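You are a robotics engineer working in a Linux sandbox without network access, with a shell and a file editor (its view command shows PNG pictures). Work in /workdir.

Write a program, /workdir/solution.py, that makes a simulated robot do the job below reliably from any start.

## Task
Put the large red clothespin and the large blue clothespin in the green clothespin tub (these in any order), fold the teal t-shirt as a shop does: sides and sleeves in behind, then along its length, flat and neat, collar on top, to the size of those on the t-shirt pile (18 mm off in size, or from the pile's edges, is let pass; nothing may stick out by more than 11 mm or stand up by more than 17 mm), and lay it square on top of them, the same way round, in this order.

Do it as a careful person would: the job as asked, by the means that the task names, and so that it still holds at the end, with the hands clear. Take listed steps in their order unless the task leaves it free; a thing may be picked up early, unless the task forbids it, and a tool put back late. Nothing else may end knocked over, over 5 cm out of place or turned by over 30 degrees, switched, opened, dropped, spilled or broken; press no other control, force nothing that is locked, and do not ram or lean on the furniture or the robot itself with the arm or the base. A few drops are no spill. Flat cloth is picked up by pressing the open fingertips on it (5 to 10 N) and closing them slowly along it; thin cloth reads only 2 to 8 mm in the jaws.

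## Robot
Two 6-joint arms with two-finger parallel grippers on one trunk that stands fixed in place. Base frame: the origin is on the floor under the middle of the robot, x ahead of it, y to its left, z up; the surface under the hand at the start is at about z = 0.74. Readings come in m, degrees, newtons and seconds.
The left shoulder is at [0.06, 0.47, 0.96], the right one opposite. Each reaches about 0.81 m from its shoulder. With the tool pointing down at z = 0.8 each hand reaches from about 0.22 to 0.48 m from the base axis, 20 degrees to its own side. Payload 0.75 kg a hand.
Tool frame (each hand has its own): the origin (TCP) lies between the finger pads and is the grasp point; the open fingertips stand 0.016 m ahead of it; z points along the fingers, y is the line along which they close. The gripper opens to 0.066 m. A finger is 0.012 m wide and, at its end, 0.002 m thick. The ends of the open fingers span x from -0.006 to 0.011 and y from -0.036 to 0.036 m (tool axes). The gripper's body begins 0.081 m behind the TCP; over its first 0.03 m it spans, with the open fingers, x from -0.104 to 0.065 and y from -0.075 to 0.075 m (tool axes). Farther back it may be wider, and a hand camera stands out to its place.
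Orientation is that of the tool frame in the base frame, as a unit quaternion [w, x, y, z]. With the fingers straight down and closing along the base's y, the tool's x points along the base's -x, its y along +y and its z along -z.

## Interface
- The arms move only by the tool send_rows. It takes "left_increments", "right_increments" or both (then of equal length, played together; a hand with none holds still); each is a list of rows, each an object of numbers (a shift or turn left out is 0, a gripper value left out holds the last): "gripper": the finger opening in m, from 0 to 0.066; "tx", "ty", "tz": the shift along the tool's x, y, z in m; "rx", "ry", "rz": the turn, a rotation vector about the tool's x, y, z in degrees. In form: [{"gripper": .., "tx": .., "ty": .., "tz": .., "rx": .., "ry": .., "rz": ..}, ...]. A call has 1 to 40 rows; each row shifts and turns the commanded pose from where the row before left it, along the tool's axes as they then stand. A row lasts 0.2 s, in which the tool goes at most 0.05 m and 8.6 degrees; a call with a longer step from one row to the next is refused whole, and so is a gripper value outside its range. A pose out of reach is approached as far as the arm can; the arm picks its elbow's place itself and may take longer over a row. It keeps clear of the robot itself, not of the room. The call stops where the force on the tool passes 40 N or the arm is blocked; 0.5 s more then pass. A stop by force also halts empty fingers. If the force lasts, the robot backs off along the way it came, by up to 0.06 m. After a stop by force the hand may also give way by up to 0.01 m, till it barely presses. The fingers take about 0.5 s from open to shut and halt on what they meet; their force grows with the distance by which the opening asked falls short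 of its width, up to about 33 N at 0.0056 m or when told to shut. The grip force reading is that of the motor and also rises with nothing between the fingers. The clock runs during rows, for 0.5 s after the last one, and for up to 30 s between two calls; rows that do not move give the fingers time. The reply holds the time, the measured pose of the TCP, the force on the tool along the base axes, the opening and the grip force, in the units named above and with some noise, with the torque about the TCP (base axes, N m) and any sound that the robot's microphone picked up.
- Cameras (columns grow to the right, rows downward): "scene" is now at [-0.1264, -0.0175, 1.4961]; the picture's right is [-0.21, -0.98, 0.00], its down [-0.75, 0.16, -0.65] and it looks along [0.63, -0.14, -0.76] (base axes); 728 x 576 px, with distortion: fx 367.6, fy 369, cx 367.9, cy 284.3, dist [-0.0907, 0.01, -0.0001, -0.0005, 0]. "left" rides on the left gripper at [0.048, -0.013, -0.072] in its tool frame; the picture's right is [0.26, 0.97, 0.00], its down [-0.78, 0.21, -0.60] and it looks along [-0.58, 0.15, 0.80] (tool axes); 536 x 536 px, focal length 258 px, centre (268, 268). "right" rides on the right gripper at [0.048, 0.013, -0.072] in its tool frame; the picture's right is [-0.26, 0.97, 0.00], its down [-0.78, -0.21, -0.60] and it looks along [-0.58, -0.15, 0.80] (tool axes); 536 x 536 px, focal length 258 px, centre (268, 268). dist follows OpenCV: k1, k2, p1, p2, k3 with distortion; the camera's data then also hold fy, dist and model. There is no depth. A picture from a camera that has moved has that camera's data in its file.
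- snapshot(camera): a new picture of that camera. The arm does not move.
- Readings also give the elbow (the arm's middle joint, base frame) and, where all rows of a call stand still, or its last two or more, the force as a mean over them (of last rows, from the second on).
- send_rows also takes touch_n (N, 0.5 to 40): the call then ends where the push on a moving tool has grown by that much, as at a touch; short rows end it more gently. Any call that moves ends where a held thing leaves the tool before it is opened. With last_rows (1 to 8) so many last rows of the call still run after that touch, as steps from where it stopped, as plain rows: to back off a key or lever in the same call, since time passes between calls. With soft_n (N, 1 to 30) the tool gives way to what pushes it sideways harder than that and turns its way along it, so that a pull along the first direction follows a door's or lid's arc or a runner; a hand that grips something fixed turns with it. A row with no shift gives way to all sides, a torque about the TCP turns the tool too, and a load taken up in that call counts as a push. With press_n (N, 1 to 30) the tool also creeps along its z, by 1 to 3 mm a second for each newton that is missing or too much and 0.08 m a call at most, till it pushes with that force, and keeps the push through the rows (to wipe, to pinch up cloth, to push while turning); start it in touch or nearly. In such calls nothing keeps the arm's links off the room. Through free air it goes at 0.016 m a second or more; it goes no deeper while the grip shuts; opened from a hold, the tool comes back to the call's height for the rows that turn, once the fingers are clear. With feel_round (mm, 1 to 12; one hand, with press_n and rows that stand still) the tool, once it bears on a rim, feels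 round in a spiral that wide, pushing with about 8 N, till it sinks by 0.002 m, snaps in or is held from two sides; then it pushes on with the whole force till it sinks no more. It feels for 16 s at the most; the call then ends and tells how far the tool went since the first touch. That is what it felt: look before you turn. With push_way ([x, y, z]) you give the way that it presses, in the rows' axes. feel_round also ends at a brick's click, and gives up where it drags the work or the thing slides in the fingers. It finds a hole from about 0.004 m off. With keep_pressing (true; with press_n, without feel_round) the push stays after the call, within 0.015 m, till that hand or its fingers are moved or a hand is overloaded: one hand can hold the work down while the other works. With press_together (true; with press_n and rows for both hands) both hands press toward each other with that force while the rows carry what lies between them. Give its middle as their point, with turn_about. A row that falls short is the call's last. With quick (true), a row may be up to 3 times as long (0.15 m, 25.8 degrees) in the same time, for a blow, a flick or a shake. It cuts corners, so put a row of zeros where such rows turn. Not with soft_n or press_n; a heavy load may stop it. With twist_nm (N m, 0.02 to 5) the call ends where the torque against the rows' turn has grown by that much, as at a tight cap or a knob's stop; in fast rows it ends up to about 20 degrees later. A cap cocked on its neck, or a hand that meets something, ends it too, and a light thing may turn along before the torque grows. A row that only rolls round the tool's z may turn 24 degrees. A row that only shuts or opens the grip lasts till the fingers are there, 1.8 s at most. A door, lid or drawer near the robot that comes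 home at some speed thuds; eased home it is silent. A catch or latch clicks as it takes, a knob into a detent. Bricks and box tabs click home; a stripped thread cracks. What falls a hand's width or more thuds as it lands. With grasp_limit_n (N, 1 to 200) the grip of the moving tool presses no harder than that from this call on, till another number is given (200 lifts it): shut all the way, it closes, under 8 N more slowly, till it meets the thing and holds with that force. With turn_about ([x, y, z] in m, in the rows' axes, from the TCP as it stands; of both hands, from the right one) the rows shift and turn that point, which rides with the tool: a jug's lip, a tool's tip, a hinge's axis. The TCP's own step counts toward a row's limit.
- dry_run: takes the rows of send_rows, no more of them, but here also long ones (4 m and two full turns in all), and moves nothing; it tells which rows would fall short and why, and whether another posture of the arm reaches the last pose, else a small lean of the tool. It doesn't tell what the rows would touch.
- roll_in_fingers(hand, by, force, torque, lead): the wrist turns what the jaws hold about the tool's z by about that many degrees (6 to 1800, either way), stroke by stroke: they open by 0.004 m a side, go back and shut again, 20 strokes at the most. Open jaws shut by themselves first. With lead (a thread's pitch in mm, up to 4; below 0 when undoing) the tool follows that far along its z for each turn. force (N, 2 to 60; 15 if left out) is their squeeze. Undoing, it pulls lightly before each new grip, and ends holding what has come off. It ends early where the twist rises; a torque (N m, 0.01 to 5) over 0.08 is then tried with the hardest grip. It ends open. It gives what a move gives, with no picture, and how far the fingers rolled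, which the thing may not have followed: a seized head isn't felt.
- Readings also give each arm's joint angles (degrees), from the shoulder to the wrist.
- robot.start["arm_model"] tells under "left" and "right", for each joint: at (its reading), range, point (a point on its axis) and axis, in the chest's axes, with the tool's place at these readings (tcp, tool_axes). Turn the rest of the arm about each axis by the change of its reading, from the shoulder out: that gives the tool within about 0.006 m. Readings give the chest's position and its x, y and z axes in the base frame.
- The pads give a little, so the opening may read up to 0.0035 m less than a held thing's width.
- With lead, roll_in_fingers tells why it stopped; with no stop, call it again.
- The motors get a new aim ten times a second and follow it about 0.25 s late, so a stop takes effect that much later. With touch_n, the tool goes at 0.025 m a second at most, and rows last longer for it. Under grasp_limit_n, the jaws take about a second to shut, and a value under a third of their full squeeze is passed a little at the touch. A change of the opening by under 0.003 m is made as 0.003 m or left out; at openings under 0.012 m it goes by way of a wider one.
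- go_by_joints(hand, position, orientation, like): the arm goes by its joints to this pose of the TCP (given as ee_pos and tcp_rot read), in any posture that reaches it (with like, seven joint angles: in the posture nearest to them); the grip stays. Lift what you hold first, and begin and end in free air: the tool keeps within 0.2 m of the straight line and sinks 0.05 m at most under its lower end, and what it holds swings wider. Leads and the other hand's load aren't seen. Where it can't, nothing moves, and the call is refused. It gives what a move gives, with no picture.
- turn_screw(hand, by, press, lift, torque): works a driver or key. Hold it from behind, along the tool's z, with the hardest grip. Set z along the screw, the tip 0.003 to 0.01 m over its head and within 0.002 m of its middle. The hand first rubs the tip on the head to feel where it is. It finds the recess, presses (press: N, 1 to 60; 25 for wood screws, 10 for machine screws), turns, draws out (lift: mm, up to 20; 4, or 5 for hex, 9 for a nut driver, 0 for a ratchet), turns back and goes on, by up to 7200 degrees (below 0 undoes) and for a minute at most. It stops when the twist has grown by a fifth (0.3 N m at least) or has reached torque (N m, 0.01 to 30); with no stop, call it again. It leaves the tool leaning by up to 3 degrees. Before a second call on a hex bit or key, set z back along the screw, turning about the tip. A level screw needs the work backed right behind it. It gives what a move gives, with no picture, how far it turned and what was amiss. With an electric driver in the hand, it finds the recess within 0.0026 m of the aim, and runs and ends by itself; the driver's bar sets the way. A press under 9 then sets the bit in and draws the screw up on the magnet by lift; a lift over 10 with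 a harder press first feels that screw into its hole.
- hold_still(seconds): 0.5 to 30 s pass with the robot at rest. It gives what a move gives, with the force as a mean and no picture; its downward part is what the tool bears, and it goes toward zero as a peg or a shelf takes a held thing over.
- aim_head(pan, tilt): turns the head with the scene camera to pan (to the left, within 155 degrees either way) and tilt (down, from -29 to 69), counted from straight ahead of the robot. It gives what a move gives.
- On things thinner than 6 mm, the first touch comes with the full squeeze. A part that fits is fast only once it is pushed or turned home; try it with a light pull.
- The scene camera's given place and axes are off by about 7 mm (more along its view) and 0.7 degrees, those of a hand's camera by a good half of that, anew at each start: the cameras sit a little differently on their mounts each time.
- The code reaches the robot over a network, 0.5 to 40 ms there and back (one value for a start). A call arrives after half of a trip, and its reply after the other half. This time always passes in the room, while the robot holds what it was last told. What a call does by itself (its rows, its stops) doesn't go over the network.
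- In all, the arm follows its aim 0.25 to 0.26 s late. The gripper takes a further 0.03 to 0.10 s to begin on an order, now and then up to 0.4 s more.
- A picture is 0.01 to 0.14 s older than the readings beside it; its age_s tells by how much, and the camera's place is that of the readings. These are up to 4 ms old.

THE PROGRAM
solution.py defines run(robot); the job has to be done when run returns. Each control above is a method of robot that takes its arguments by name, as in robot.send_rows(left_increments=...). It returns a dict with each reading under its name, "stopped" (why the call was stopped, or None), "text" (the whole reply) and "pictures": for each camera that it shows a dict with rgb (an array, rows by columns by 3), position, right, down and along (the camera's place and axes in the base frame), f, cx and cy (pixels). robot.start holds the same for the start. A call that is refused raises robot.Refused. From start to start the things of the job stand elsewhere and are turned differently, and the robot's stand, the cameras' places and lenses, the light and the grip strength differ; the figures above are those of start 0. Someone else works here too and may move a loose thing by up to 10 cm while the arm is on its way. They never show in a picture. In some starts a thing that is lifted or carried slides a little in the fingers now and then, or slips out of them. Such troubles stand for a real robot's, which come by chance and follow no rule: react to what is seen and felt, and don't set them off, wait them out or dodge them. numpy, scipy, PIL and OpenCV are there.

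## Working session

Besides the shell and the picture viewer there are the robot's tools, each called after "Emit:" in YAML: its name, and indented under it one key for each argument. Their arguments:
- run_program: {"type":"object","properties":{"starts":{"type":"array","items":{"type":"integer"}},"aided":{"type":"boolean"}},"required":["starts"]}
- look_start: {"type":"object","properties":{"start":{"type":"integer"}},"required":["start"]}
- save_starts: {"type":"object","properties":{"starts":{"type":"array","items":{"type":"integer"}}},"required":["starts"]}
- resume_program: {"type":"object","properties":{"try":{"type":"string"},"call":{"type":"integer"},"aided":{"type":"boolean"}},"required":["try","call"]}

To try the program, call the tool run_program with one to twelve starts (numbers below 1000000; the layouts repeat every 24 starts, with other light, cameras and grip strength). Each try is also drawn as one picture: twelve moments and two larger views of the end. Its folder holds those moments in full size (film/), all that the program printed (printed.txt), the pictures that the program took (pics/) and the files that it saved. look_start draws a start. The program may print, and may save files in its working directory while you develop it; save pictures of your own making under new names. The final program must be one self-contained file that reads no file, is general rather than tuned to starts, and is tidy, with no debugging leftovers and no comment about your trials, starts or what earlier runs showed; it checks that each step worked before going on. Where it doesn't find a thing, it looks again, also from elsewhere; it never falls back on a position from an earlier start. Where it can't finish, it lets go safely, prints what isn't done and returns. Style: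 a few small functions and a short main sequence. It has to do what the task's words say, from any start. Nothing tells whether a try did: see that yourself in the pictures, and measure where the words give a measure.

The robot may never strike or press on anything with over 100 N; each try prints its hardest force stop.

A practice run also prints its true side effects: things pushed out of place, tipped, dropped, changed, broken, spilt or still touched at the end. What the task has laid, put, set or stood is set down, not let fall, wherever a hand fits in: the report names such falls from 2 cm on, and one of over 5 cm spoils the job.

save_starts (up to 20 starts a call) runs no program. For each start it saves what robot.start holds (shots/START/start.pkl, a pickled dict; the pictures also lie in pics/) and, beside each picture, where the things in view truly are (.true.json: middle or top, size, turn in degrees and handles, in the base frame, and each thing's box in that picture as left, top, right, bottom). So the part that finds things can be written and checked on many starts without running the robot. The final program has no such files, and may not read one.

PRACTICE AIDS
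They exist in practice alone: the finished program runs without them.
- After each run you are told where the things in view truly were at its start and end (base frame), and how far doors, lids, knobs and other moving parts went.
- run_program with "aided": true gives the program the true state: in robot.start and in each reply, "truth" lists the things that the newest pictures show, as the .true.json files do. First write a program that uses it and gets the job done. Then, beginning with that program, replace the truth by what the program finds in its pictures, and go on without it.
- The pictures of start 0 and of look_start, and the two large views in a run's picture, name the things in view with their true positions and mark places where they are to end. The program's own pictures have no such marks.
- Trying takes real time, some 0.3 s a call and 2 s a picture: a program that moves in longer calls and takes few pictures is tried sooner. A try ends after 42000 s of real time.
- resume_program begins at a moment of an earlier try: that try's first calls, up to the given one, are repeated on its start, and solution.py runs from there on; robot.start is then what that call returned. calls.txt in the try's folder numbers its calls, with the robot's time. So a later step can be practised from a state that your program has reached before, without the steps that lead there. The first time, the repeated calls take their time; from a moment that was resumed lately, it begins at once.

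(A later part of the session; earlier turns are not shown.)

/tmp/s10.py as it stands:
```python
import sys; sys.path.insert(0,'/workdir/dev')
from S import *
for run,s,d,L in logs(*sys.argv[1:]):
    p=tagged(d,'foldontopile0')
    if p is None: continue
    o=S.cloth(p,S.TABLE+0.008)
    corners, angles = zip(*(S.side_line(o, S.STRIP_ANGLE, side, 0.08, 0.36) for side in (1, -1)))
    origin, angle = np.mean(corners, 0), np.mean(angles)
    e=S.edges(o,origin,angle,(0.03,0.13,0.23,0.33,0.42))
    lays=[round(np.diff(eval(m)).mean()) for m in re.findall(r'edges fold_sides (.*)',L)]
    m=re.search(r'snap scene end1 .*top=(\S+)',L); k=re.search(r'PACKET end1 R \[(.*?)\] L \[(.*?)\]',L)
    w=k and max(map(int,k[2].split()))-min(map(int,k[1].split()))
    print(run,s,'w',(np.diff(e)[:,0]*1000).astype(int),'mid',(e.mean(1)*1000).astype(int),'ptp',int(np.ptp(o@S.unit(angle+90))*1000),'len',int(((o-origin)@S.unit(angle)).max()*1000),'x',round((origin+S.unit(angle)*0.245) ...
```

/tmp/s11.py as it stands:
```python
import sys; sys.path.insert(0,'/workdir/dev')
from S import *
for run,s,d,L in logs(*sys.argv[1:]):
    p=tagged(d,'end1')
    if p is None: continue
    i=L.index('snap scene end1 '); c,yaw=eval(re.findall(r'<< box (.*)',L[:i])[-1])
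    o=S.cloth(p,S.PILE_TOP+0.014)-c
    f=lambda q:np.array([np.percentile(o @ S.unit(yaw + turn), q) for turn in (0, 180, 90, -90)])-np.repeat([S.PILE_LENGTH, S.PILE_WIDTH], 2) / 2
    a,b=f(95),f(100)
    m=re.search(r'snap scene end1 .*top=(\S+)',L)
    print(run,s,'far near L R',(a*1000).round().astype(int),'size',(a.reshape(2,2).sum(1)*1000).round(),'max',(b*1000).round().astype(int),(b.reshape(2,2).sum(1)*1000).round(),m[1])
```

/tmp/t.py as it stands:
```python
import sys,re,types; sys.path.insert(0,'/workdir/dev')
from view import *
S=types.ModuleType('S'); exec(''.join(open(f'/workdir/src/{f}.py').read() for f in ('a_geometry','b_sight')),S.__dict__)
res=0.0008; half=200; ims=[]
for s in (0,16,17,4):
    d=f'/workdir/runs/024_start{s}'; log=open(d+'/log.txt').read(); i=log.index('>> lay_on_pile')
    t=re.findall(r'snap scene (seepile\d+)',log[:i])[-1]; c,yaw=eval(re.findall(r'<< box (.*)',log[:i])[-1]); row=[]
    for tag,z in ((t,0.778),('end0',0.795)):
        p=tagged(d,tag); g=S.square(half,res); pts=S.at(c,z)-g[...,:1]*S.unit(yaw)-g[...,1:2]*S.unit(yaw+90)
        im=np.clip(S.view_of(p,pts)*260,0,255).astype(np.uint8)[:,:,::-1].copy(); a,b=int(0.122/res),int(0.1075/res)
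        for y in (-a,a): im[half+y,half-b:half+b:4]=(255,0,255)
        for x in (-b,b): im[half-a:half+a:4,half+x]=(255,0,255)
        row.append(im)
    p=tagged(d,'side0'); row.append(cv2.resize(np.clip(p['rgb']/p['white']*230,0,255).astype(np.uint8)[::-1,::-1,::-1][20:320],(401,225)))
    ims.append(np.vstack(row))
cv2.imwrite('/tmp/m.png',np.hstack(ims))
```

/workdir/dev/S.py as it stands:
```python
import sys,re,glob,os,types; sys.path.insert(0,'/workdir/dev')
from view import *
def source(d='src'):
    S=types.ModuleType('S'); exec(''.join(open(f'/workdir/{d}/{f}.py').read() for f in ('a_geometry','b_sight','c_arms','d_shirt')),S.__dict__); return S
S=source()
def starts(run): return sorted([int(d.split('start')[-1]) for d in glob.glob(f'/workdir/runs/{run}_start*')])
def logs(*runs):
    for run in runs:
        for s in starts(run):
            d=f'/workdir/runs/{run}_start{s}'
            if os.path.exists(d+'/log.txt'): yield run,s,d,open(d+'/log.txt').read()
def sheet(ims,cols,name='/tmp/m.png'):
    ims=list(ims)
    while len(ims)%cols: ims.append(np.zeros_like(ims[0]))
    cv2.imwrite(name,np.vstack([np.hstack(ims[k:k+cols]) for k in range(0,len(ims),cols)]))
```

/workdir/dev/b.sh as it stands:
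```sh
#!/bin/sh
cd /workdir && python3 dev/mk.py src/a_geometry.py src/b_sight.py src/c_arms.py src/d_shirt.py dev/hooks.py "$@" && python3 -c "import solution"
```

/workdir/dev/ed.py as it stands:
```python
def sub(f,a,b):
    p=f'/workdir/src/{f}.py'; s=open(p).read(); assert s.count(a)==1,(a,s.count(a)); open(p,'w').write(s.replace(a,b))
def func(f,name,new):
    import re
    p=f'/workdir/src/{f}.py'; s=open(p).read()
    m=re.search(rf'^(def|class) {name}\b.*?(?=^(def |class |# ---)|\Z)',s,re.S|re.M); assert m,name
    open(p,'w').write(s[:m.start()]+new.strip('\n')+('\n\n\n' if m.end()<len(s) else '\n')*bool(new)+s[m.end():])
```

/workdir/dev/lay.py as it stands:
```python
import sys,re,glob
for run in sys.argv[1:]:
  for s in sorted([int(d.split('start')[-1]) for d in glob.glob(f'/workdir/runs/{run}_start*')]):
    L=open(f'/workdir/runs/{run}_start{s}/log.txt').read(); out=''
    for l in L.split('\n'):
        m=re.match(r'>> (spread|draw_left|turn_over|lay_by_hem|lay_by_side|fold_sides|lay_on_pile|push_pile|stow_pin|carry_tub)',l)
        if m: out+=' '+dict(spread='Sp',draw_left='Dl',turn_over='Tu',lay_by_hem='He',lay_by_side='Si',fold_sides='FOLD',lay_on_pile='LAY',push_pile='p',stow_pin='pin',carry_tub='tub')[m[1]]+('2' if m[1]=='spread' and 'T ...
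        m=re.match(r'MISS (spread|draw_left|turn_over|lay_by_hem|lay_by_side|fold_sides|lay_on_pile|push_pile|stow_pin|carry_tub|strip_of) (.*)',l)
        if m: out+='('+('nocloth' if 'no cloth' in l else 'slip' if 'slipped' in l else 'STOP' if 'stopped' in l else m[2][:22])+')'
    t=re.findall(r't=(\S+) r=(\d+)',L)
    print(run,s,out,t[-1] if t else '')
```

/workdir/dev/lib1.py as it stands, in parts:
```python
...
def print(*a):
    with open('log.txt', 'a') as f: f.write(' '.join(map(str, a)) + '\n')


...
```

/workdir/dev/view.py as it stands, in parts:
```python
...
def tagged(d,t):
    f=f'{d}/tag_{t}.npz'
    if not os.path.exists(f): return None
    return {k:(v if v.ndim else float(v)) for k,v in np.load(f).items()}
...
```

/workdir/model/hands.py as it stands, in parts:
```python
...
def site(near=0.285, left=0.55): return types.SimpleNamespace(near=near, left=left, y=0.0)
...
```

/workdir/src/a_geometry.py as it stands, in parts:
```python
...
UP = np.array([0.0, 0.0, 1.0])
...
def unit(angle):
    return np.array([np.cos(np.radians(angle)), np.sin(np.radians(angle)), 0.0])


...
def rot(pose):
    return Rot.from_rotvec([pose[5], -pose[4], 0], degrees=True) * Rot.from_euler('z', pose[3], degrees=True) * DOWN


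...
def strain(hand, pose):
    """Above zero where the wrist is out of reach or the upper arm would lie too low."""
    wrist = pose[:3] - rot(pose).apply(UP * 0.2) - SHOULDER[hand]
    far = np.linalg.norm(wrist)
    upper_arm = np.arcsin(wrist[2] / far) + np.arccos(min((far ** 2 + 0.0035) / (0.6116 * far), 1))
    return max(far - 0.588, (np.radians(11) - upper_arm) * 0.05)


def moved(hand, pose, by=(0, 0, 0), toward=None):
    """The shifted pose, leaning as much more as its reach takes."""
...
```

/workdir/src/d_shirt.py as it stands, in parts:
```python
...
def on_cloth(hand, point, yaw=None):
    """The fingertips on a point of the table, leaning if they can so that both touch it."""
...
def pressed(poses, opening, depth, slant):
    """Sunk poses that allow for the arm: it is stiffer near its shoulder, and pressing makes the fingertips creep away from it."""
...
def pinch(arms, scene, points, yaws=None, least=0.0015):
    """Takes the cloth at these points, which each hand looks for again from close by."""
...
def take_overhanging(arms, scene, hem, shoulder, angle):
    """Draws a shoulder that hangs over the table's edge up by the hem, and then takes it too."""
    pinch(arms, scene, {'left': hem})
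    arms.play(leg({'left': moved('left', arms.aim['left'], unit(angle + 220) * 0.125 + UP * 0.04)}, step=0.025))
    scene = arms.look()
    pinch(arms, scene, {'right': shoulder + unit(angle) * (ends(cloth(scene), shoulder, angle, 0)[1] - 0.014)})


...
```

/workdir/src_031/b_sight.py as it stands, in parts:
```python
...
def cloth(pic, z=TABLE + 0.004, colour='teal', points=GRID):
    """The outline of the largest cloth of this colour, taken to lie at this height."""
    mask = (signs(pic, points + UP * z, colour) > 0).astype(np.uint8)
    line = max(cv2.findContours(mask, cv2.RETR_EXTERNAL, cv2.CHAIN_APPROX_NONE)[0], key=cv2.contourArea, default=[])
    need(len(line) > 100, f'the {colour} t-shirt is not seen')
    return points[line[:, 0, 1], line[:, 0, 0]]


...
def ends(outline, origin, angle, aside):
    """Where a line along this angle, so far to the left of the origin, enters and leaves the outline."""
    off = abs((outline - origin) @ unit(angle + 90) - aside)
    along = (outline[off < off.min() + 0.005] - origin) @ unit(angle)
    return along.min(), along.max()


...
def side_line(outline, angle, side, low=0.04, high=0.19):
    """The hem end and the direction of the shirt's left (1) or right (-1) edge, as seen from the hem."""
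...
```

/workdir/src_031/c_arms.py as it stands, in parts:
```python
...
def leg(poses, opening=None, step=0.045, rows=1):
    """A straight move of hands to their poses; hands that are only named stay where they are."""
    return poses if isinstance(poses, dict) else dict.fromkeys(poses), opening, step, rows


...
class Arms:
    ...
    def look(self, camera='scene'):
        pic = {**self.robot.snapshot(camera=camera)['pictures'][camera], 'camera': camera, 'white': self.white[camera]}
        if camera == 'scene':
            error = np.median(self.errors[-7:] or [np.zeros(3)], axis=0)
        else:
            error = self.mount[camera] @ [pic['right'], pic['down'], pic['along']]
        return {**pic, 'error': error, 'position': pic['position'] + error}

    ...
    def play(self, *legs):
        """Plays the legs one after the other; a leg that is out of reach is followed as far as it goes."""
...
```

```bash
cd /workdir/dev; python3 - <<'E'
from ed import sub, func
sub('d_shirt',"""    if shoulder[0] < site.near - 0.045 and side < 0:
        take_overhanging(arms, scene, hem, shoulder, angle)
    else:
        pinch(arms, scene, {'left': hem, 'right': shoulder - u * max(site.near - shoulder[0], 0) * (side < 0)})
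""","""    points = {'left': hem}
    if side < 0 and shoulder[0] < site.near - 0.045:
        scene, shoulder = draw_up(arms, scene, points.pop('left'), shoulder + v * 0.012, angle)
    pinch(arms, scene, {**points, 'right': shoulder - u * max(site.near - shoulder[0], 0) * (side < 0)})
""")
func('d_shirt','take_overhanging','''def draw_up(arms, scene, hem, shoulder, angle):
    """Draws a shoulder that hangs over the table's edge up by the hem; returns a new picture and the shoulder in it."""
    pinch(arms, scene, {'left': hem})
    arms.play(leg({'left': moved('left', arms.aim['left'], unit(angle + 212) * 0.115 + UP * 0.05)}, step=0.025))
    scene = arms.look()
    return scene, shoulder + unit(angle) * (ends(cloth(scene), shoulder, angle, 0)[1] - 0.014)
''')
E
cd ..; sh dev/b.sh dev/x.py; cd /tmp; python3 /workdir/dev/t.py 0 | tail -5; grep -c . dry/log.txt; grep 'MISS\|SWEEP\|CONTACT' dry/log.txt; python3 - <<'E'
import sys; sys.path.insert(0,'/workdir/dev')
from S import *
p=S.pressed({'left':S.on_cloth('left',np.array([0.666,0.152,0]))},0,0.012,0)['left']; print(p)
q=S.moved('left',p,S.unit(32)*0.115+S.UP*0.05); print(q,S.strain('left',q), q[:3]+S.rot(q).apply([0.085,0,-0.09]))
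for run,s,d,L in logs('029','030','031'):
    fr=eval(re.search(r'table_edges (.*)',L)[1])[0]; near=max(0.285,fr+0.028)
    m=re.search(r"snap scene (layout\d+) [^\n]*\n(?:[^#]*\n)?>> lay_by_side \['S', 'pic', '\[..\]', (\S+), -1\]",L)
    if not m: continue
    o=S.cloth(tagged(d,m[1])); c,a=S.side_line(o,float(m[2]),-1); u,v=S.unit(a),-S.unit(a+90)
    sh=c+v*(-0.027)+u*(S.ends(o,c,a,0.022)[1]-0.014); print(run,s,s%24,round(near,3),round(sh[0]-near,3),end=' | ')
E
```

```text
0 258.1
232
CONTACT 0.778
SWEEP 0.045 1 0.794 read 0.794
SWEEP -0.05 1 0.794 read 0.794
SWEEP 0.045 -1 0.794 read 0.794
SWEEP -0.05 -1 0.794 read 0.794
[  0.66044981   0.15491248   0.74735641 -27.68835389  26.56464278
 -13.93986205]
[  0.75797534   0.21585319   0.79735641 -27.68835389  49.11617971
 -22.15132855] -3.371963505403308e-05 [0.64818906 0.27091785 0.78186907]
029 6 6 0.285 -0.003 | 029 26 2 0.285 -0.027 | 029 31 7 0.285 -0.025 | 029 32 8 0.285 -0.025 | 029 33 9 0.285 -0.001 | 029 35 11 0.285 -0.027 | 029 36 12 0.285 0.007 | 029 41 17 0.285 -0.025 | 029 42 18 0.285 -0.003 | 029 44 20 0.285 -0.007 | 029 45 21 0.332 -0.05 | 029 46 22 0.285 -0.025 | 030 0 0 0.285 -0.007 | 030 4 4 0.285 -0.025 | 030 6 6 0.285 -0.009 | 030 7 7 0.286 -0.032 | 030 13 13 0.285 -0.005 | 030 17 17 0.285 -0.023 | 030 20 20 0.285 -0.015 | 030 22 22 0.286 -0.022 | 030 35 11 0.285 -0.017 | 030 44 20 0.285 -0.019 | 030 45 21 0.332 -0.056 | 030 46 22 0.285 -0.031 | 031 48 0 0.285 -0.007 | 031 52 4 0.285 -0.029 | 031 54 6 0.285 -0.023 | 031 55 7 0.298 -0.032 | 031 59 11 0.285 -0.013 | 031 60 12 0.285 -0.019 | 031 61 13 0.285 -0.011 | 031 65 17 0.285 -0.019 | 031 68 20 0.285 -0.009 | 031 69 21 0.344 -0.076 | 031 70 22 0.285 -0.021 | 031 71 23 0.285 -0.023 | 
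```

```bash
cd /workdir/dev; python3 - <<'E'
from ed import sub, func
sub('d_shirt',"site.near - 0.045","site.near - 0.04")
E
cd ..; sh dev/b.sh dev/x.py; cp -r src src_032
```

```text
(no output)
```

Emit:
run_program:
  starts: [93,117,83,107,94,76,92,73,75,87,91,82]
  aided: true

```text
start 93: the program ran to its end; ended at 373 s after 183 calls; force stops 0; side effects: tee pile was pushed out of place; picture: runs/032_start93/film.png
truly, at the start (base frame, m): large red clothespin middle [0.396, 0.128, 0.748], turned 42.0 degrees; peg tub top [0.639, 0.137, 0.744], turned -83.0 degrees; large blue clothespin middle [0.454, 0.251, 0.748], turned -148.0 degrees; teal t-shirt middle [0.517, -0.209, 0.768], its own corners (two of the hem, then the upper outer ends) [[0.53, -0.25, 0.743], [0.468, -0.25, 0.741], [0.503, -0.067, 0.741], [0.577, -0.274, 0.745]], the middle of its top edge [0.585, -0.242, 0.742], 22% lying open; green clothespin tub middle [0.639, 0.137, 0.76], turned -83.0 degrees
truly, at the end (base frame, m): large red clothespin middle [0.656, 0.415, 0.752], turned 93.0 degrees; peg tub top [0.663, 0.421, 0.744], turned -86.0 degrees; large blue clothespin middle [0.692, 0.406, 0.752], turned 104.0 degrees; teal t-shirt middle [0.473, -0.256, 0.789], its own corners (two of the hem, then the upper outer ends) [[0.563, -0.133, 0.794], [0.597, -0.278, 0.789], [0.558, -0.276, 0.8], [0.507, -0.252, 0.795]], the middle of its top edge [0.595, -0.294, 0.785], 29% lying open; folded orange t-shirt middle [0.481, -0.204, 0.771], turned -72.0 degrees; folded yellow t-shirt middle [0.491, -0.2, 0.75], turned -74.0 degrees; green clothespin tub middle [0.663, 0.421, 0.76], turned -86.0 degrees

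start 117: the program ran to its end; ended at 375 s after 185 calls; force stops 0; side effects: tee pile was pushed out of place; picture: runs/032_start117/film.png
truly, at the start (base frame, m): large red clothespin middle [0.396, 0.128, 0.748], turned 42.0 degrees; peg tub top [0.639, 0.137, 0.744], turned -83.0 degrees; large blue clothespin middle [0.454, 0.251, 0.748], turned -148.0 degrees; teal t-shirt middle [0.517, -0.209, 0.768], its own corners (two of the hem, then the upper outer ends) [[0.53, -0.25, 0.743], [0.468, -0.25, 0.741], [0.503, -0.067, 0.741], [0.577, -0.274, 0.745]], the middle of its top edge [0.585, -0.242, 0.742], 22% lying open; green clothespin tub middle [0.639, 0.137, 0.76], turned -83.0 degrees
truly, at the end (base frame, m): large red clothespin middle [0.632, 0.415, 0.752], turned 85.0 degrees; peg tub top [0.663, 0.418, 0.744], turned -85.0 degrees; large blue clothespin middle [0.647, 0.405, 0.752], turned 85.0 degrees; teal t-shirt middle [0.495, -0.231, 0.793], its own corners (two of the hem, then the upper outer ends) [[0.576, -0.088, 0.772], [0.619, -0.265, 0.789], [0.557, -0.249, 0.8], [0.569, -0.096, 0.793]], the middle of its top edge [0.603, -0.239, 0.79], 29% lying open; folded orange t-shirt middle [0.489, -0.223, 0.771], turned -73.0 degrees; folded yellow t-shirt middle [0.5, -0.219, 0.75], turned -74.0 degrees; green clothespin tub middle [0.663, 0.418, 0.76], turned -85.0 degrees

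start 83: the program ran to its end; ended at 331 s after 167 calls; force stops 0; side effects: tee pile was pushed out of place; picture: runs/032_start83/film.png
truly, at the start (base frame, m): large red clothespin middle [0.256, 0.036, 0.748], turned -63.0 degrees; peg tub top [0.522, 0.044, 0.744], turned -114.0 degrees; large blue clothespin middle [0.375, 0.152, 0.748], turned -128.0 degrees; teal t-shirt middle [0.32, -0.222, 0.768], its own corners (two of the hem, then the upper outer ends) [[0.329, -0.264, 0.743], [0.267, -0.259, 0.741], [0.318, -0.08, 0.741], [0.373, -0.292, 0.745]], the middle of its top edge [0.384, -0.262, 0.742], 22% lying open; green clothespin tub middle [0.522, 0.044, 0.76], turned -114.0 degrees
truly, at the end (base frame, m): large red clothespin middle [0.656, 0.41, 0.752], turned -119.0 degrees; peg tub top [0.665, 0.393, 0.744], turned -116.0 degrees; large blue clothespin middle [0.687, 0.386, 0.752], turned -119.0 degrees; teal t-shirt middle [0.392, -0.258, 0.791], its own corners (two of the hem, then the upper outer ends) [[0.478, -0.135, 0.796], [0.513, -0.228, 0.792], [0.452, -0.241, 0.787], [0.442, -0.249, 0.794]], the middle of its top edge [0.499, -0.225, 0.791], 29% lying open; folded orange t-shirt middle [0.394, -0.229, 0.771], turned -70.0 degrees; red shop towel middle [0.573, 0.627, 0.758], its own corners [[0.529, 0.635, 0.741], [0.493, 0.568, 0.755], [0.611, 0.478, 0.742], [0.59, 0.754, 0.741]], 33% lying open; folded yellow t-shirt middle [0.403, -0.226, 0.75], turned -71.0 degrees; green clothespin tub middle [0.665, 0.393, 0.76], turned -116.0 degrees

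start 107: the program ran to its end; ended at 350 s after 170 calls; force stops 0; side effects: tee pile was pushed out of place; picture: runs/032_start107/film.png
truly, at the start (base frame, m): large red clothespin middle [0.256, 0.036, 0.748], turned -63.0 degrees; peg tub top [0.522, 0.044, 0.744], turned -114.0 degrees; large blue clothespin middle [0.375, 0.152, 0.748], turned -128.0 degrees; teal t-shirt middle [0.32, -0.222, 0.768], its own corners (two of the hem, then the upper outer ends) [[0.329, -0.264, 0.743], [0.267, -0.259, 0.741], [0.318, -0.08, 0.741], [0.373, -0.292, 0.745]], the middle of its top edge [0.384, -0.262, 0.742], 22% lying open; green clothespin tub middle [0.522, 0.044, 0.76], turned -114.0 degrees
truly, at the end (base frame, m): large red clothespin middle [0.655, 0.412, 0.752], turned -115.0 degrees; peg tub top [0.667, 0.394, 0.744], turned -113.0 degrees; large blue clothespin middle [0.686, 0.392, 0.752], turned -115.0 degrees; teal t-shirt middle [0.374, -0.244, 0.792], its own corners (two of the hem, then the upper outer ends) [[0.473, -0.113, 0.799], [0.52, -0.24, 0.792], [0.393, -0.196, 0.787], [0.426, -0.267, 0.797]], the middle of its top edge [0.47, -0.207, 0.792], 29% lying open; folded orange t-shirt middle [0.388, -0.23, 0.771], turned -69.0 degrees; red shop towel middle [0.573, 0.627, 0.758], its own corners [[0.529, 0.635, 0.741], [0.493, 0.568, 0.755], [0.611, 0.478, 0.742], [0.59, 0.754, 0.741]], 33% lying open; folded yellow t-shirt middle [0.398, -0.227, 0.75], turned -70.0 degrees; green clothespin tub middle [0.667, 0.394, 0.76], turned -113.0 degrees

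start 94: the program ran to its end; ended at 346 s after 172 calls; force stops 0; side effects: tee pile was pushed out of place; picture: runs/032_start94/film.png
truly, at the start (base frame, m): large red clothespin middle [0.352, 0.091, 0.748], turned 68.0 degrees; peg tub top [0.577, 0.123, 0.744], turned -116.0 degrees; large blue clothespin middle [0.413, 0.048, 0.748], turned -93.0 degrees; teal t-shirt middle [0.437, -0.235, 0.768], its own corners (two of the hem, then the upper outer ends) [[0.447, -0.277, 0.743], [0.385, -0.274, 0.741], [0.432, -0.093, 0.741], [0.492, -0.304, 0.745]], the middle of its top edge [0.502, -0.273, 0.742], 22% lying open; green clothespin tub middle [0.577, 0.123, 0.76], turned -116.0 degrees
truly, at the end (base frame, m): large red clothespin middle [0.656, 0.41, 0.752], turned 73.0 degrees; peg tub top [0.665, 0.393, 0.744], turned -113.0 degrees; large blue clothespin middle [0.686, 0.391, 0.752], turned -110.0 degrees; teal t-shirt middle [0.383, -0.227, 0.792], its own corners (two of the hem, then the upper outer ends) [[0.496, -0.183, 0.793], [0.517, -0.223, 0.788], [0.45, -0.206, 0.787], [0.439, -0.223, 0.791]], the middle of its top edge [0.475, -0.156, 0.803], 29% lying open; folded orange t-shirt middle [0.39, -0.225, 0.771], turned -70.0 degrees; folded yellow t-shirt middle [0.4, -0.223, 0.75], turned -71.0 degrees; green clothespin tub middle [0.665, 0.393, 0.76], turned -113.0 degrees; red shop towel middle [0.673, 0.626, 0.758], its own corners [[0.629, 0.635, 0.741], [0.593, 0.568, 0.755], [0.711, 0.477, 0.742], [0.691, 0.753, 0.741]], 33% lying open

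start 76: the program ran to its end; ended at 307 s after 158 calls; force stops 0; side effects: tee pile was pushed out of place; picture: runs/032_start76/film.png
truly, at the start (base frame, m): large red clothespin middle [0.302, 0.197, 0.748], turned -70.0 degrees; peg tub top [0.554, 0.218, 0.744], turned -124.0 degrees; large blue clothespin middle [0.381, 0.116, 0.748], turned -107.0 degrees; teal t-shirt middle [0.47, -0.106, 0.768], its own corners (two of the hem, then the upper outer ends) [[0.484, -0.146, 0.743], [0.422, -0.149, 0.741], [0.45, 0.035, 0.741], [0.532, -0.168, 0.745]], the middle of its top edge [0.538, -0.137, 0.742], 22% lying open; green clothespin tub middle [0.554, 0.218, 0.76], turned -124.0 degrees
truly, at the end (base frame, m): large red clothespin middle [0.674, 0.403, 0.752], turned 46.0 degrees; peg tub top [0.652, 0.419, 0.744], turned -127.0 degrees; large blue clothespin middle [0.642, 0.429, 0.752], turned 52.0 degrees; teal t-shirt middle [0.404, -0.237, 0.792], its own corners (two of the hem, then the upper outer ends) [[0.495, -0.116, 0.795], [0.53, -0.262, 0.795], [0.489, -0.228, 0.792], [0.452, -0.251, 0.792]], the middle of its top edge [0.512, -0.211, 0.795], 29% lying open; folded orange t-shirt middle [0.405, -0.222, 0.771], turned -72.0 degrees; folded yellow t-shirt middle [0.414, -0.22, 0.75], turned -72.0 degrees; green clothespin tub middle [0.652, 0.419, 0.76], turned -127.0 degrees; red shop towel middle [0.623, 0.726, 0.758], its own corners [[0.579, 0.735, 0.741], [0.543, 0.668, 0.755], [0.661, 0.577, 0.742], [0.641, 0.853, 0.741]], 33% lying open

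start 92: the program ran to its end; ended at 322 s after 170 calls; force stops 0; side effects: tee pile was pushed out of place; picture: runs/032_start92/film.png
truly, at the start (base frame, m): large red clothespin middle [0.285, 0.12, 0.748], turned -59.0 degrees; peg tub top [0.571, 0.119, 0.744], turned -115.0 degrees; large blue clothespin middle [0.381, 0.124, 0.748], turned -80.0 degrees; teal t-shirt middle [0.467, -0.245, 0.768], its own corners (two of the hem, then the upper outer ends) [[0.464, -0.289, 0.743], [0.406, -0.266, 0.741], [0.504, -0.108, 0.741], [0.499, -0.327, 0.745]], the middle of its top edge [0.517, -0.301, 0.742], 22% lying open; green clothespin tub middle [0.571, 0.119, 0.76], turned -115.0 degrees
truly, at the end (base frame, m): large red clothespin middle [0.648, 0.435, 0.752], turned -120.0 degrees; peg tub top [0.657, 0.427, 0.744], turned -116.0 degrees; large blue clothespin middle [0.674, 0.415, 0.752], turned -118.0 degrees; teal t-shirt middle [0.421, -0.258, 0.791], its own corners (two of the hem, then the upper outer ends) [[0.513, -0.193, 0.794], [0.556, -0.25, 0.753], [0.54, -0.304, 0.754], [0.44, -0.228, 0.808]], the middle of its top edge [0.512, -0.251, 0.812], 28% lying open; folded orange t-shirt middle [0.404, -0.231, 0.771], turned -70.0 degrees; folded yellow t-shirt middle [0.416, -0.227, 0.75], turned -73.0 degrees; green clothespin tub middle [0.657, 0.427, 0.76], turned -116.0 degrees; red shop towel middle [0.623, 0.676, 0.758], its own corners [[0.579, 0.685, 0.741], [0.543, 0.618, 0.755], [0.661, 0.527, 0.742], [0.641, 0.803, 0.741]], 33% lying open

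start 73: the program ran to its end; ended at 325 s after 169 calls; force stops 0; side effects: tee pile was pushed out of place; picture: runs/032_start73/film.png
truly, at the start (base frame, m): large red clothespin middle [0.439, 0.055, 0.748], turned -58.0 degrees; peg tub top [0.531, 0.215, 0.744], turned -55.0 degrees; large blue clothespin middle [0.288, 0.086, 0.748], turned -112.0 degrees; teal t-shirt middle [0.479, -0.22, 0.768], its own corners (two of the hem, then the upper outer ends) [[0.495, -0.26, 0.743], [0.433, -0.265, 0.741], [0.455, -0.08, 0.741], [0.543, -0.28, 0.745]], the middle of its top edge [0.548, -0.249, 0.742], 22% lying open; green clothespin tub middle [0.531, 0.215, 0.76], turned -55.0 degrees
truly, at the end (base frame, m): peg tub top [0.652, 0.43, 0.744], turned -57.0 degrees; large blue clothespin middle [0.661, 0.438, 0.752], turned -58.0 degrees; teal t-shirt middle [0.409, -0.232, 0.793], its own corners (two of the hem, then the upper outer ends) [[0.522, -0.138, 0.786], [0.517, -0.222, 0.8], [0.436, -0.198, 0.789], [0.462, -0.226, 0.803]], the middle of its top edge [0.522, -0.252, 0.801], 28% lying open; folded orange t-shirt middle [0.409, -0.22, 0.771], turned -76.0 degrees; folded yellow t-shirt middle [0.419, -0.215, 0.75], turned -75.0 degrees; green clothespin tub middle [0.652, 0.43, 0.76], turned -57.0 degrees; red shop towel middle [0.623, 0.676, 0.758], its own corners [[0.579, 0.685, 0.741], [0.543, 0.618, 0.755], [0.661, 0.527, 0.742], [0.641, 0.803, 0.741]], 33% lying open

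start 75: the program ran to its end; ended at 234 s after 118 calls; force stops 0; side effects: none; picture: runs/032_start75/film.png
truly, at the start (base frame, m): large red clothespin middle [0.242, 0.277, 0.748], turned 79.0 degrees; peg tub top [0.46, 0.087, 0.744], turned -106.0 degrees; large blue clothespin middle [0.314, 0.074, 0.748], turned -57.0 degrees; teal t-shirt middle [0.303, -0.173, 0.768], its own corners (two of the hem, then the upper outer ends) [[0.307, -0.215, 0.743], [0.246, -0.203, 0.741], [0.317, -0.031, 0.741], [0.348, -0.248, 0.745]], the middle of its top edge [0.362, -0.219, 0.742], 22% lying open; green clothespin tub middle [0.46, 0.087, 0.76], turned -106.0 degrees; folded orange t-shirt middle [0.424, -0.512, 0.771], turned -78.0 degrees
truly, at the end (base frame, m): large red clothespin middle [0.63, 0.432, 0.752], turned 76.0 degrees; peg tub top [0.651, 0.425, 0.744], turned -107.0 degrees; large blue clothespin middle [0.657, 0.423, 0.752], turned -106.0 degrees; teal t-shirt middle [0.44, 0.003, 0.744], its own corners (two of the hem, then the upper outer ends) [[0.682, -0.163, 0.742], [0.686, 0.164, 0.749], [0.349, 0.23, 0.753], [0.337, -0.188, 0.741]], the middle of its top edge [0.227, 0.004, 0.748], 92% lying open; folded orange t-shirt middle [0.424, -0.512, 0.771], turned -78.0 degrees; folded yellow t-shirt middle [0.435, -0.499, 0.75], turned -80.0 degrees; red shop towel middle [0.523, 0.676, 0.758], its own corners [[0.479, 0.685, 0.741], [0.443, 0.618, 0.755], [0.561, 0.527, 0.742], [0.541, 0.803, 0.741]], 33% lying open; green clothespin tub middle [0.651, 0.425, 0.76], turned -107.0 degrees
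Not done: the t-shirt (move cap)

start 87: the program ran to its end; ended at 320 s after 164 calls; force stops 0; side effects: tee pile was pushed out of place; picture: runs/032_start87/film.png
truly, at the start (base frame, m): large red clothespin middle [0.32, 0.224, 0.748], turned 55.0 degrees; peg tub top [0.564, 0.336, 0.744], turned -108.0 degrees; large blue clothespin middle [0.446, 0.231, 0.748], turned -133.0 degrees; teal t-shirt middle [0.472, 0.03, 0.768], its own corners (two of the hem, then the upper outer ends) [[0.46, -0.011, 0.743], [0.408, 0.024, 0.741], [0.54, 0.155, 0.741], [0.485, -0.057, 0.745]], the middle of its top edge [0.509, -0.035, 0.742], 22% lying open; green clothespin tub middle [0.564, 0.336, 0.76], turned -108.0 degrees
truly, at the end (base frame, m): large red clothespin middle [0.689, 0.405, 0.752], turned -118.0 degrees; peg tub top [0.657, 0.424, 0.744], turned -109.0 degrees; large blue clothespin middle [0.645, 0.435, 0.752], turned -113.0 degrees; teal t-shirt middle [0.417, -0.248, 0.793], its own corners (two of the hem, then the upper outer ends) [[0.498, -0.135, 0.793], [0.546, -0.242, 0.794], [0.477, -0.218, 0.788], [0.461, -0.264, 0.801]], the middle of its top edge [0.524, -0.235, 0.796], 27% lying open; folded orange t-shirt middle [0.409, -0.216, 0.771], turned -74.0 degrees; folded yellow t-shirt middle [0.421, -0.21, 0.75], turned -75.0 degrees; green clothespin tub middle [0.657, 0.424, 0.76], turned -109.0 degrees

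start 91: the program ran to its end; ended at 356 s after 181 calls; force stops 0; side effects: tee pile was pushed out of place; picture: runs/032_start91/film.png
truly, at the start (base frame, m): large red clothespin middle [0.452, 0.007, 0.748], turned 63.0 degrees; peg tub top [0.631, 0.127, 0.744], turned -70.0 degrees; large blue clothespin middle [0.51, 0.204, 0.748], turned -94.0 degrees; teal t-shirt middle [0.446, -0.228, 0.768], its own corners (two of the hem, then the upper outer ends) [[0.441, -0.271, 0.743], [0.384, -0.246, 0.741], [0.491, -0.093, 0.741], [0.474, -0.312, 0.745]], the middle of its top edge [0.494, -0.286, 0.742], 22% lying open
truly, at the end (base frame, m): large red clothespin middle [0.666, 0.382, 0.752], turned 113.0 degrees; peg tub top [0.671, 0.398, 0.744], turned -70.0 degrees; large blue clothespin middle [0.694, 0.39, 0.752], turned -73.0 degrees; teal t-shirt middle [0.401, -0.207, 0.794], its own corners (two of the hem, then the upper outer ends) [[0.503, -0.149, 0.794], [0.531, -0.205, 0.798], [0.433, -0.178, 0.787], [0.468, -0.226, 0.794]], the middle of its top edge [0.514, -0.219, 0.798], 28% lying open; folded orange t-shirt middle [0.404, -0.203, 0.771], turned -74.0 degrees; folded yellow t-shirt middle [0.414, -0.199, 0.75], turned -74.0 degrees; green clothespin tub middle [0.671, 0.398, 0.76], turned -70.0 degrees; red shop towel middle [0.673, 0.626, 0.758], its own corners [[0.629, 0.635, 0.741], [0.593, 0.568, 0.755], [0.711, 0.477, 0.742], [0.691, 0.753, 0.741]], 33% lying open

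start 82: the program ran to its end; ended at 322 s after 162 calls; force stops 0; side effects: tee pile was pushed out of place; picture: runs/032_start82/film.png
truly, at the start (base frame, m): large red clothespin middle [0.302, 0.21, 0.748], turned 15.0 degrees; peg tub top [0.465, 0.265, 0.744], turned -108.0 degrees; large blue clothespin middle [0.262, 0.338, 0.748], turned -114.0 degrees; teal t-shirt middle [0.438, 0.036, 0.768], its own corners (two of the hem, then the upper outer ends) [[0.453, -0.004, 0.743], [0.392, -0.008, 0.741], [0.415, 0.177, 0.741], [0.502, -0.025, 0.745]], the middle of its top edge [0.507, 0.007, 0.742], 22% lying open; green clothespin tub middle [0.465, 0.265, 0.76], turned -108.0 degrees
truly, at the end (base frame, m): large red clothespin middle [0.654, 0.436, 0.752], turned -113.0 degrees; peg tub top [0.658, 0.423, 0.744], turned -112.0 degrees; large blue clothespin middle [0.684, 0.428, 0.752], turned -117.0 degrees; teal t-shirt middle [0.402, -0.238, 0.792], its own corners (two of the hem, then the upper outer ends) [[0.506, -0.119, 0.789], [0.519, -0.242, 0.8], [0.447, -0.197, 0.786], [0.454, -0.23, 0.797]], the middle of its top edge [0.516, -0.262, 0.808], 28% lying open; folded orange t-shirt middle [0.397, -0.221, 0.771], turned -75.0 degrees; folded yellow t-shirt middle [0.406, -0.216, 0.75], turned -75.0 degrees; green clothespin tub middle [0.658, 0.423, 0.76], turned -112.0 degrees
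```

```bash
cd /workdir; python3 dev/lay.py 032; python3 /tmp/s11.py 032; python3 /tmp/s10.py 032; for s in 73 76 82 83 87 91 92 93 94 107 117; do echo $s $(grep 'snap scene end' runs/032_start$s/log.txt | sed 's/.*top=\([0-9.]*\).*/\1/') $(grep 'CONTACT\|SWEEP' runs/032_start$s/log.txt) drapes $(grep -c DRAPE runs/032_start$s/log.txt); done; COLS=4 RES=0.00075 python3 dev/pk.py 032 all end1
```

```text
032 73  pin pin tub Sp He Si- FOLD p p LAY ('324.8', '2565')
032 75  pin pin tub Sp Tu Tu Tu Tu Sp He ('233.9', '2367')
032 76  pin pin tub Sp He Si- FOLD p p LAY ('306.9', '2236')
032 82  pin pin tub Sp He Si- FOLD p p LAY ('321.9', '2485')
032 83  pin pin tub Sp He Si- FOLD p p LAY ('331.0', '2666')
032 87  pin pin tub Sp He Si- FOLD p p LAY ('319.9', '2447')
032 91  pin pin tub Sp He Si- FOLD p p p LAY ('355.7', '2728')
032 92  pin pin tub Sp He Si- FOLD p p LAY ('322.3', '2332')
032 93  pin pin tub Sp He Si- FOLD p p p LAY ('373.1', '2840')
032 94  pin pin tub Sp He Si- FOLD p p p LAY ('346.0', '2804')
032 107  pin pin tub Sp He Si- FOLD p p LAY ('350.4', '2790')
032 117  pin pin tub Sp He Si- FOLD p p LAY ('374.9', '3009')
032 73 far near L R [1 0 4 5] size [1. 9.] max [5 2 6 9] [ 7. 16.] 0.81
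032 76 far near L R [-7  4  6  4] size [-2. 11.] max [ 1  7 11  8] [ 8. 20.] 0.815
032 82 far near L R [ 9 -1  0  3] size [8. 3.] max [15  1  3  4] [16.  6.] 0.818
032 83 far near L R [ 1  8 14  6] size [ 8. 20.] max [ 6  9 19 12] [15. 31.] 0.814
032 87 far near L R [-5 -2  0 -1] size [-6. -1.] max [3 0 4 1] [3. 5.] 0.817
032 91 far near L R [ 0  2  1 -3] size [ 3. -3.] max [6 4 3 1] [10.  4.] 0.812
032 92 far near L R [ 4 -4  0 16] size [-0. 15.] max [18 -2  2 21] [17. 23.] 0.818
032 93 far near L R [-19  22  -2  -3] size [ 3. -4.] max [-15  24   0   0] [ 9. -0.] 0.819
032 94 far near L R [-2  9 19  2] size [ 7. 20.] max [ 2 10 24  4] [12. 28.] 0.812
032 107 far near L R [-4 13 -2 12] size [10. 10.] max [ 6 15  5 15] [21. 20.] 0.812
032 117 far near L R [-2  1 11  7] size [-1. 18.] max [ 8  2 14  8] [10. 22.] 0.843
032 73 w [186 188 190 192 193] mid [3 0 0 0 4] ptp 199 len 484 x 0.423 [192] 0.81 229
032 76 w [199 198 198 194 193] mid [5 0 0 1 4] ptp 207 len 492 x 0.42 [198] 0.815 233
032 82 w [199 197 192 197 201] mid [ 4  0 -1  0  3] ptp 208 len 492 x 0.419 [194] 0.818 220
032 83 w [192 195 200 201 193] mid [3 0 0 0 0] ptp 203 len 491 x 0.425 [200] 0.814 243
032 87 w [192 189 195 194 195] mid [6 0 0 1 4] ptp 205 len 482 x 0.423 [196] 0.817 217
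032 91 w [209 196 193 191 192] mid [5 0 0 0 2] ptp 212 len 482 x 0.466 [184, 188, 192] 0.812 217
032 92 w [193 190 193 192 191] mid [2 0 0 1 3] ptp 199 len 483 x 0.432 [193] 0.818 236
032 93 w [206 197 189 200 209] mid [13  1 -2  3  6] ptp 215 len 479 x 0.512 [184, 188, 188, 187] 0.819 212
032 94 w [195 194 197 193 188] mid [2 0 0 0 5] ptp 200 len 494 x 0.431 [196] 0.812 240
032 107 w [198 200 197 192 189] mid [0 0 0 0 5] ptp 202 len 482 x 0.41 [207, 196] 0.812 232
032 117 w [195 195 190 193 198] mid [ 6  0 -3  2  9] ptp 207 len 492 x 0.511 [189, 190, 191] 0.843 235
73 0.816 0.81 0.81 0.827 CONTACT 0.789 SWEEP 0.045 1 0.805 read 0.807 SWEEP -0.05 1 0.805 read 0.809 SWEEP 0.045 -1 0.805 read 0.801 SWEEP -0.05 -1 0.805 read 0.802 drapes 2
76 0.82 0.815 0.823 0.828 CONTACT 0.789 SWEEP 0.045 1 0.805 read 0.807 SWEEP -0.05 1 0.805 read 0.807 SWEEP 0.045 -1 0.805 read 0.8 SWEEP -0.05 -1 0.805 read 0.802 drapes 1
82 0.818 0.818 0.815 0.831 CONTACT 0.789 SWEEP 0.045 1 0.805 read 0.808 SWEEP -0.05 1 0.805 read 0.807 SWEEP 0.045 -1 0.805 read 0.799 SWEEP -0.05 -1 0.805 read 0.803 drapes 2
83 0.816 0.814 0.814 0.826 CONTACT 0.787 SWEEP 0.045 1 0.803 read 0.803 SWEEP -0.05 1 0.803 read 0.804 SWEEP 0.045 -1 0.803 read 0.796 SWEEP -0.05 -1 0.803 read 0.799 drapes 4
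87 0.823 0.817 0.818 0.842 CONTACT 0.789 SWEEP 0.045 1 0.805 read 0.806 SWEEP -0.05 1 0.805 read 0.807 SWEEP 0.045 -1 0.805 read 0.799 SWEEP -0.05 -1 0.805 read 0.801 drapes 2
91 0.817 0.812 0.813 0.829 CONTACT 0.791 SWEEP 0.045 1 0.807 read 0.807 SWEEP -0.05 1 0.807 read 0.808 SWEEP 0.045 -1 0.807 read 0.799 SWEEP -0.05 -1 0.807 read 0.802 drapes 2
92 0.82 0.818 0.818 0.833 CONTACT 0.789 SWEEP 0.045 1 0.805 read 0.806 SWEEP -0.05 1 0.805 read 0.808 SWEEP 0.045 -1 0.805 read 0.803 SWEEP -0.05 -1 0.805 read 0.804 drapes 1
93 0.825 0.819 0.818 0.833 CONTACT 0.789 SWEEP 0.045 1 0.805 read 0.807 SWEEP -0.05 1 0.805 read 0.808 SWEEP 0.045 -1 0.805 read 0.796 SWEEP -0.05 -1 0.805 read 0.8 drapes 1
94 0.82 0.812 0.823 0.813 CONTACT 0.79 SWEEP 0.045 1 0.806 read 0.81 SWEEP -0.05 1 0.806 read 0.808 SWEEP 0.045 -1 0.806 read 0.802 SWEEP -0.05 -1 0.806 read 0.805 drapes 4
107 0.823 0.812 0.812 0.811 CONTACT 0.788 SWEEP 0.045 1 0.804 read 0.808 SWEEP -0.05 1 0.804 read 0.807 SWEEP 0.045 -1 0.804 read 0.802 SWEEP -0.05 -1 0.804 read 0.803 drapes 2
117 0.834 0.843 0.835 0.833 CONTACT 0.791 SWEEP 0.045 1 0.807 read 0.805 SWEEP -0.05 1 0.807 read 0.806 SWEEP 0.045 -1 0.807 read 0.799 SWEEP -0.05 -1 0.807 read 0.8 drapes 3
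```

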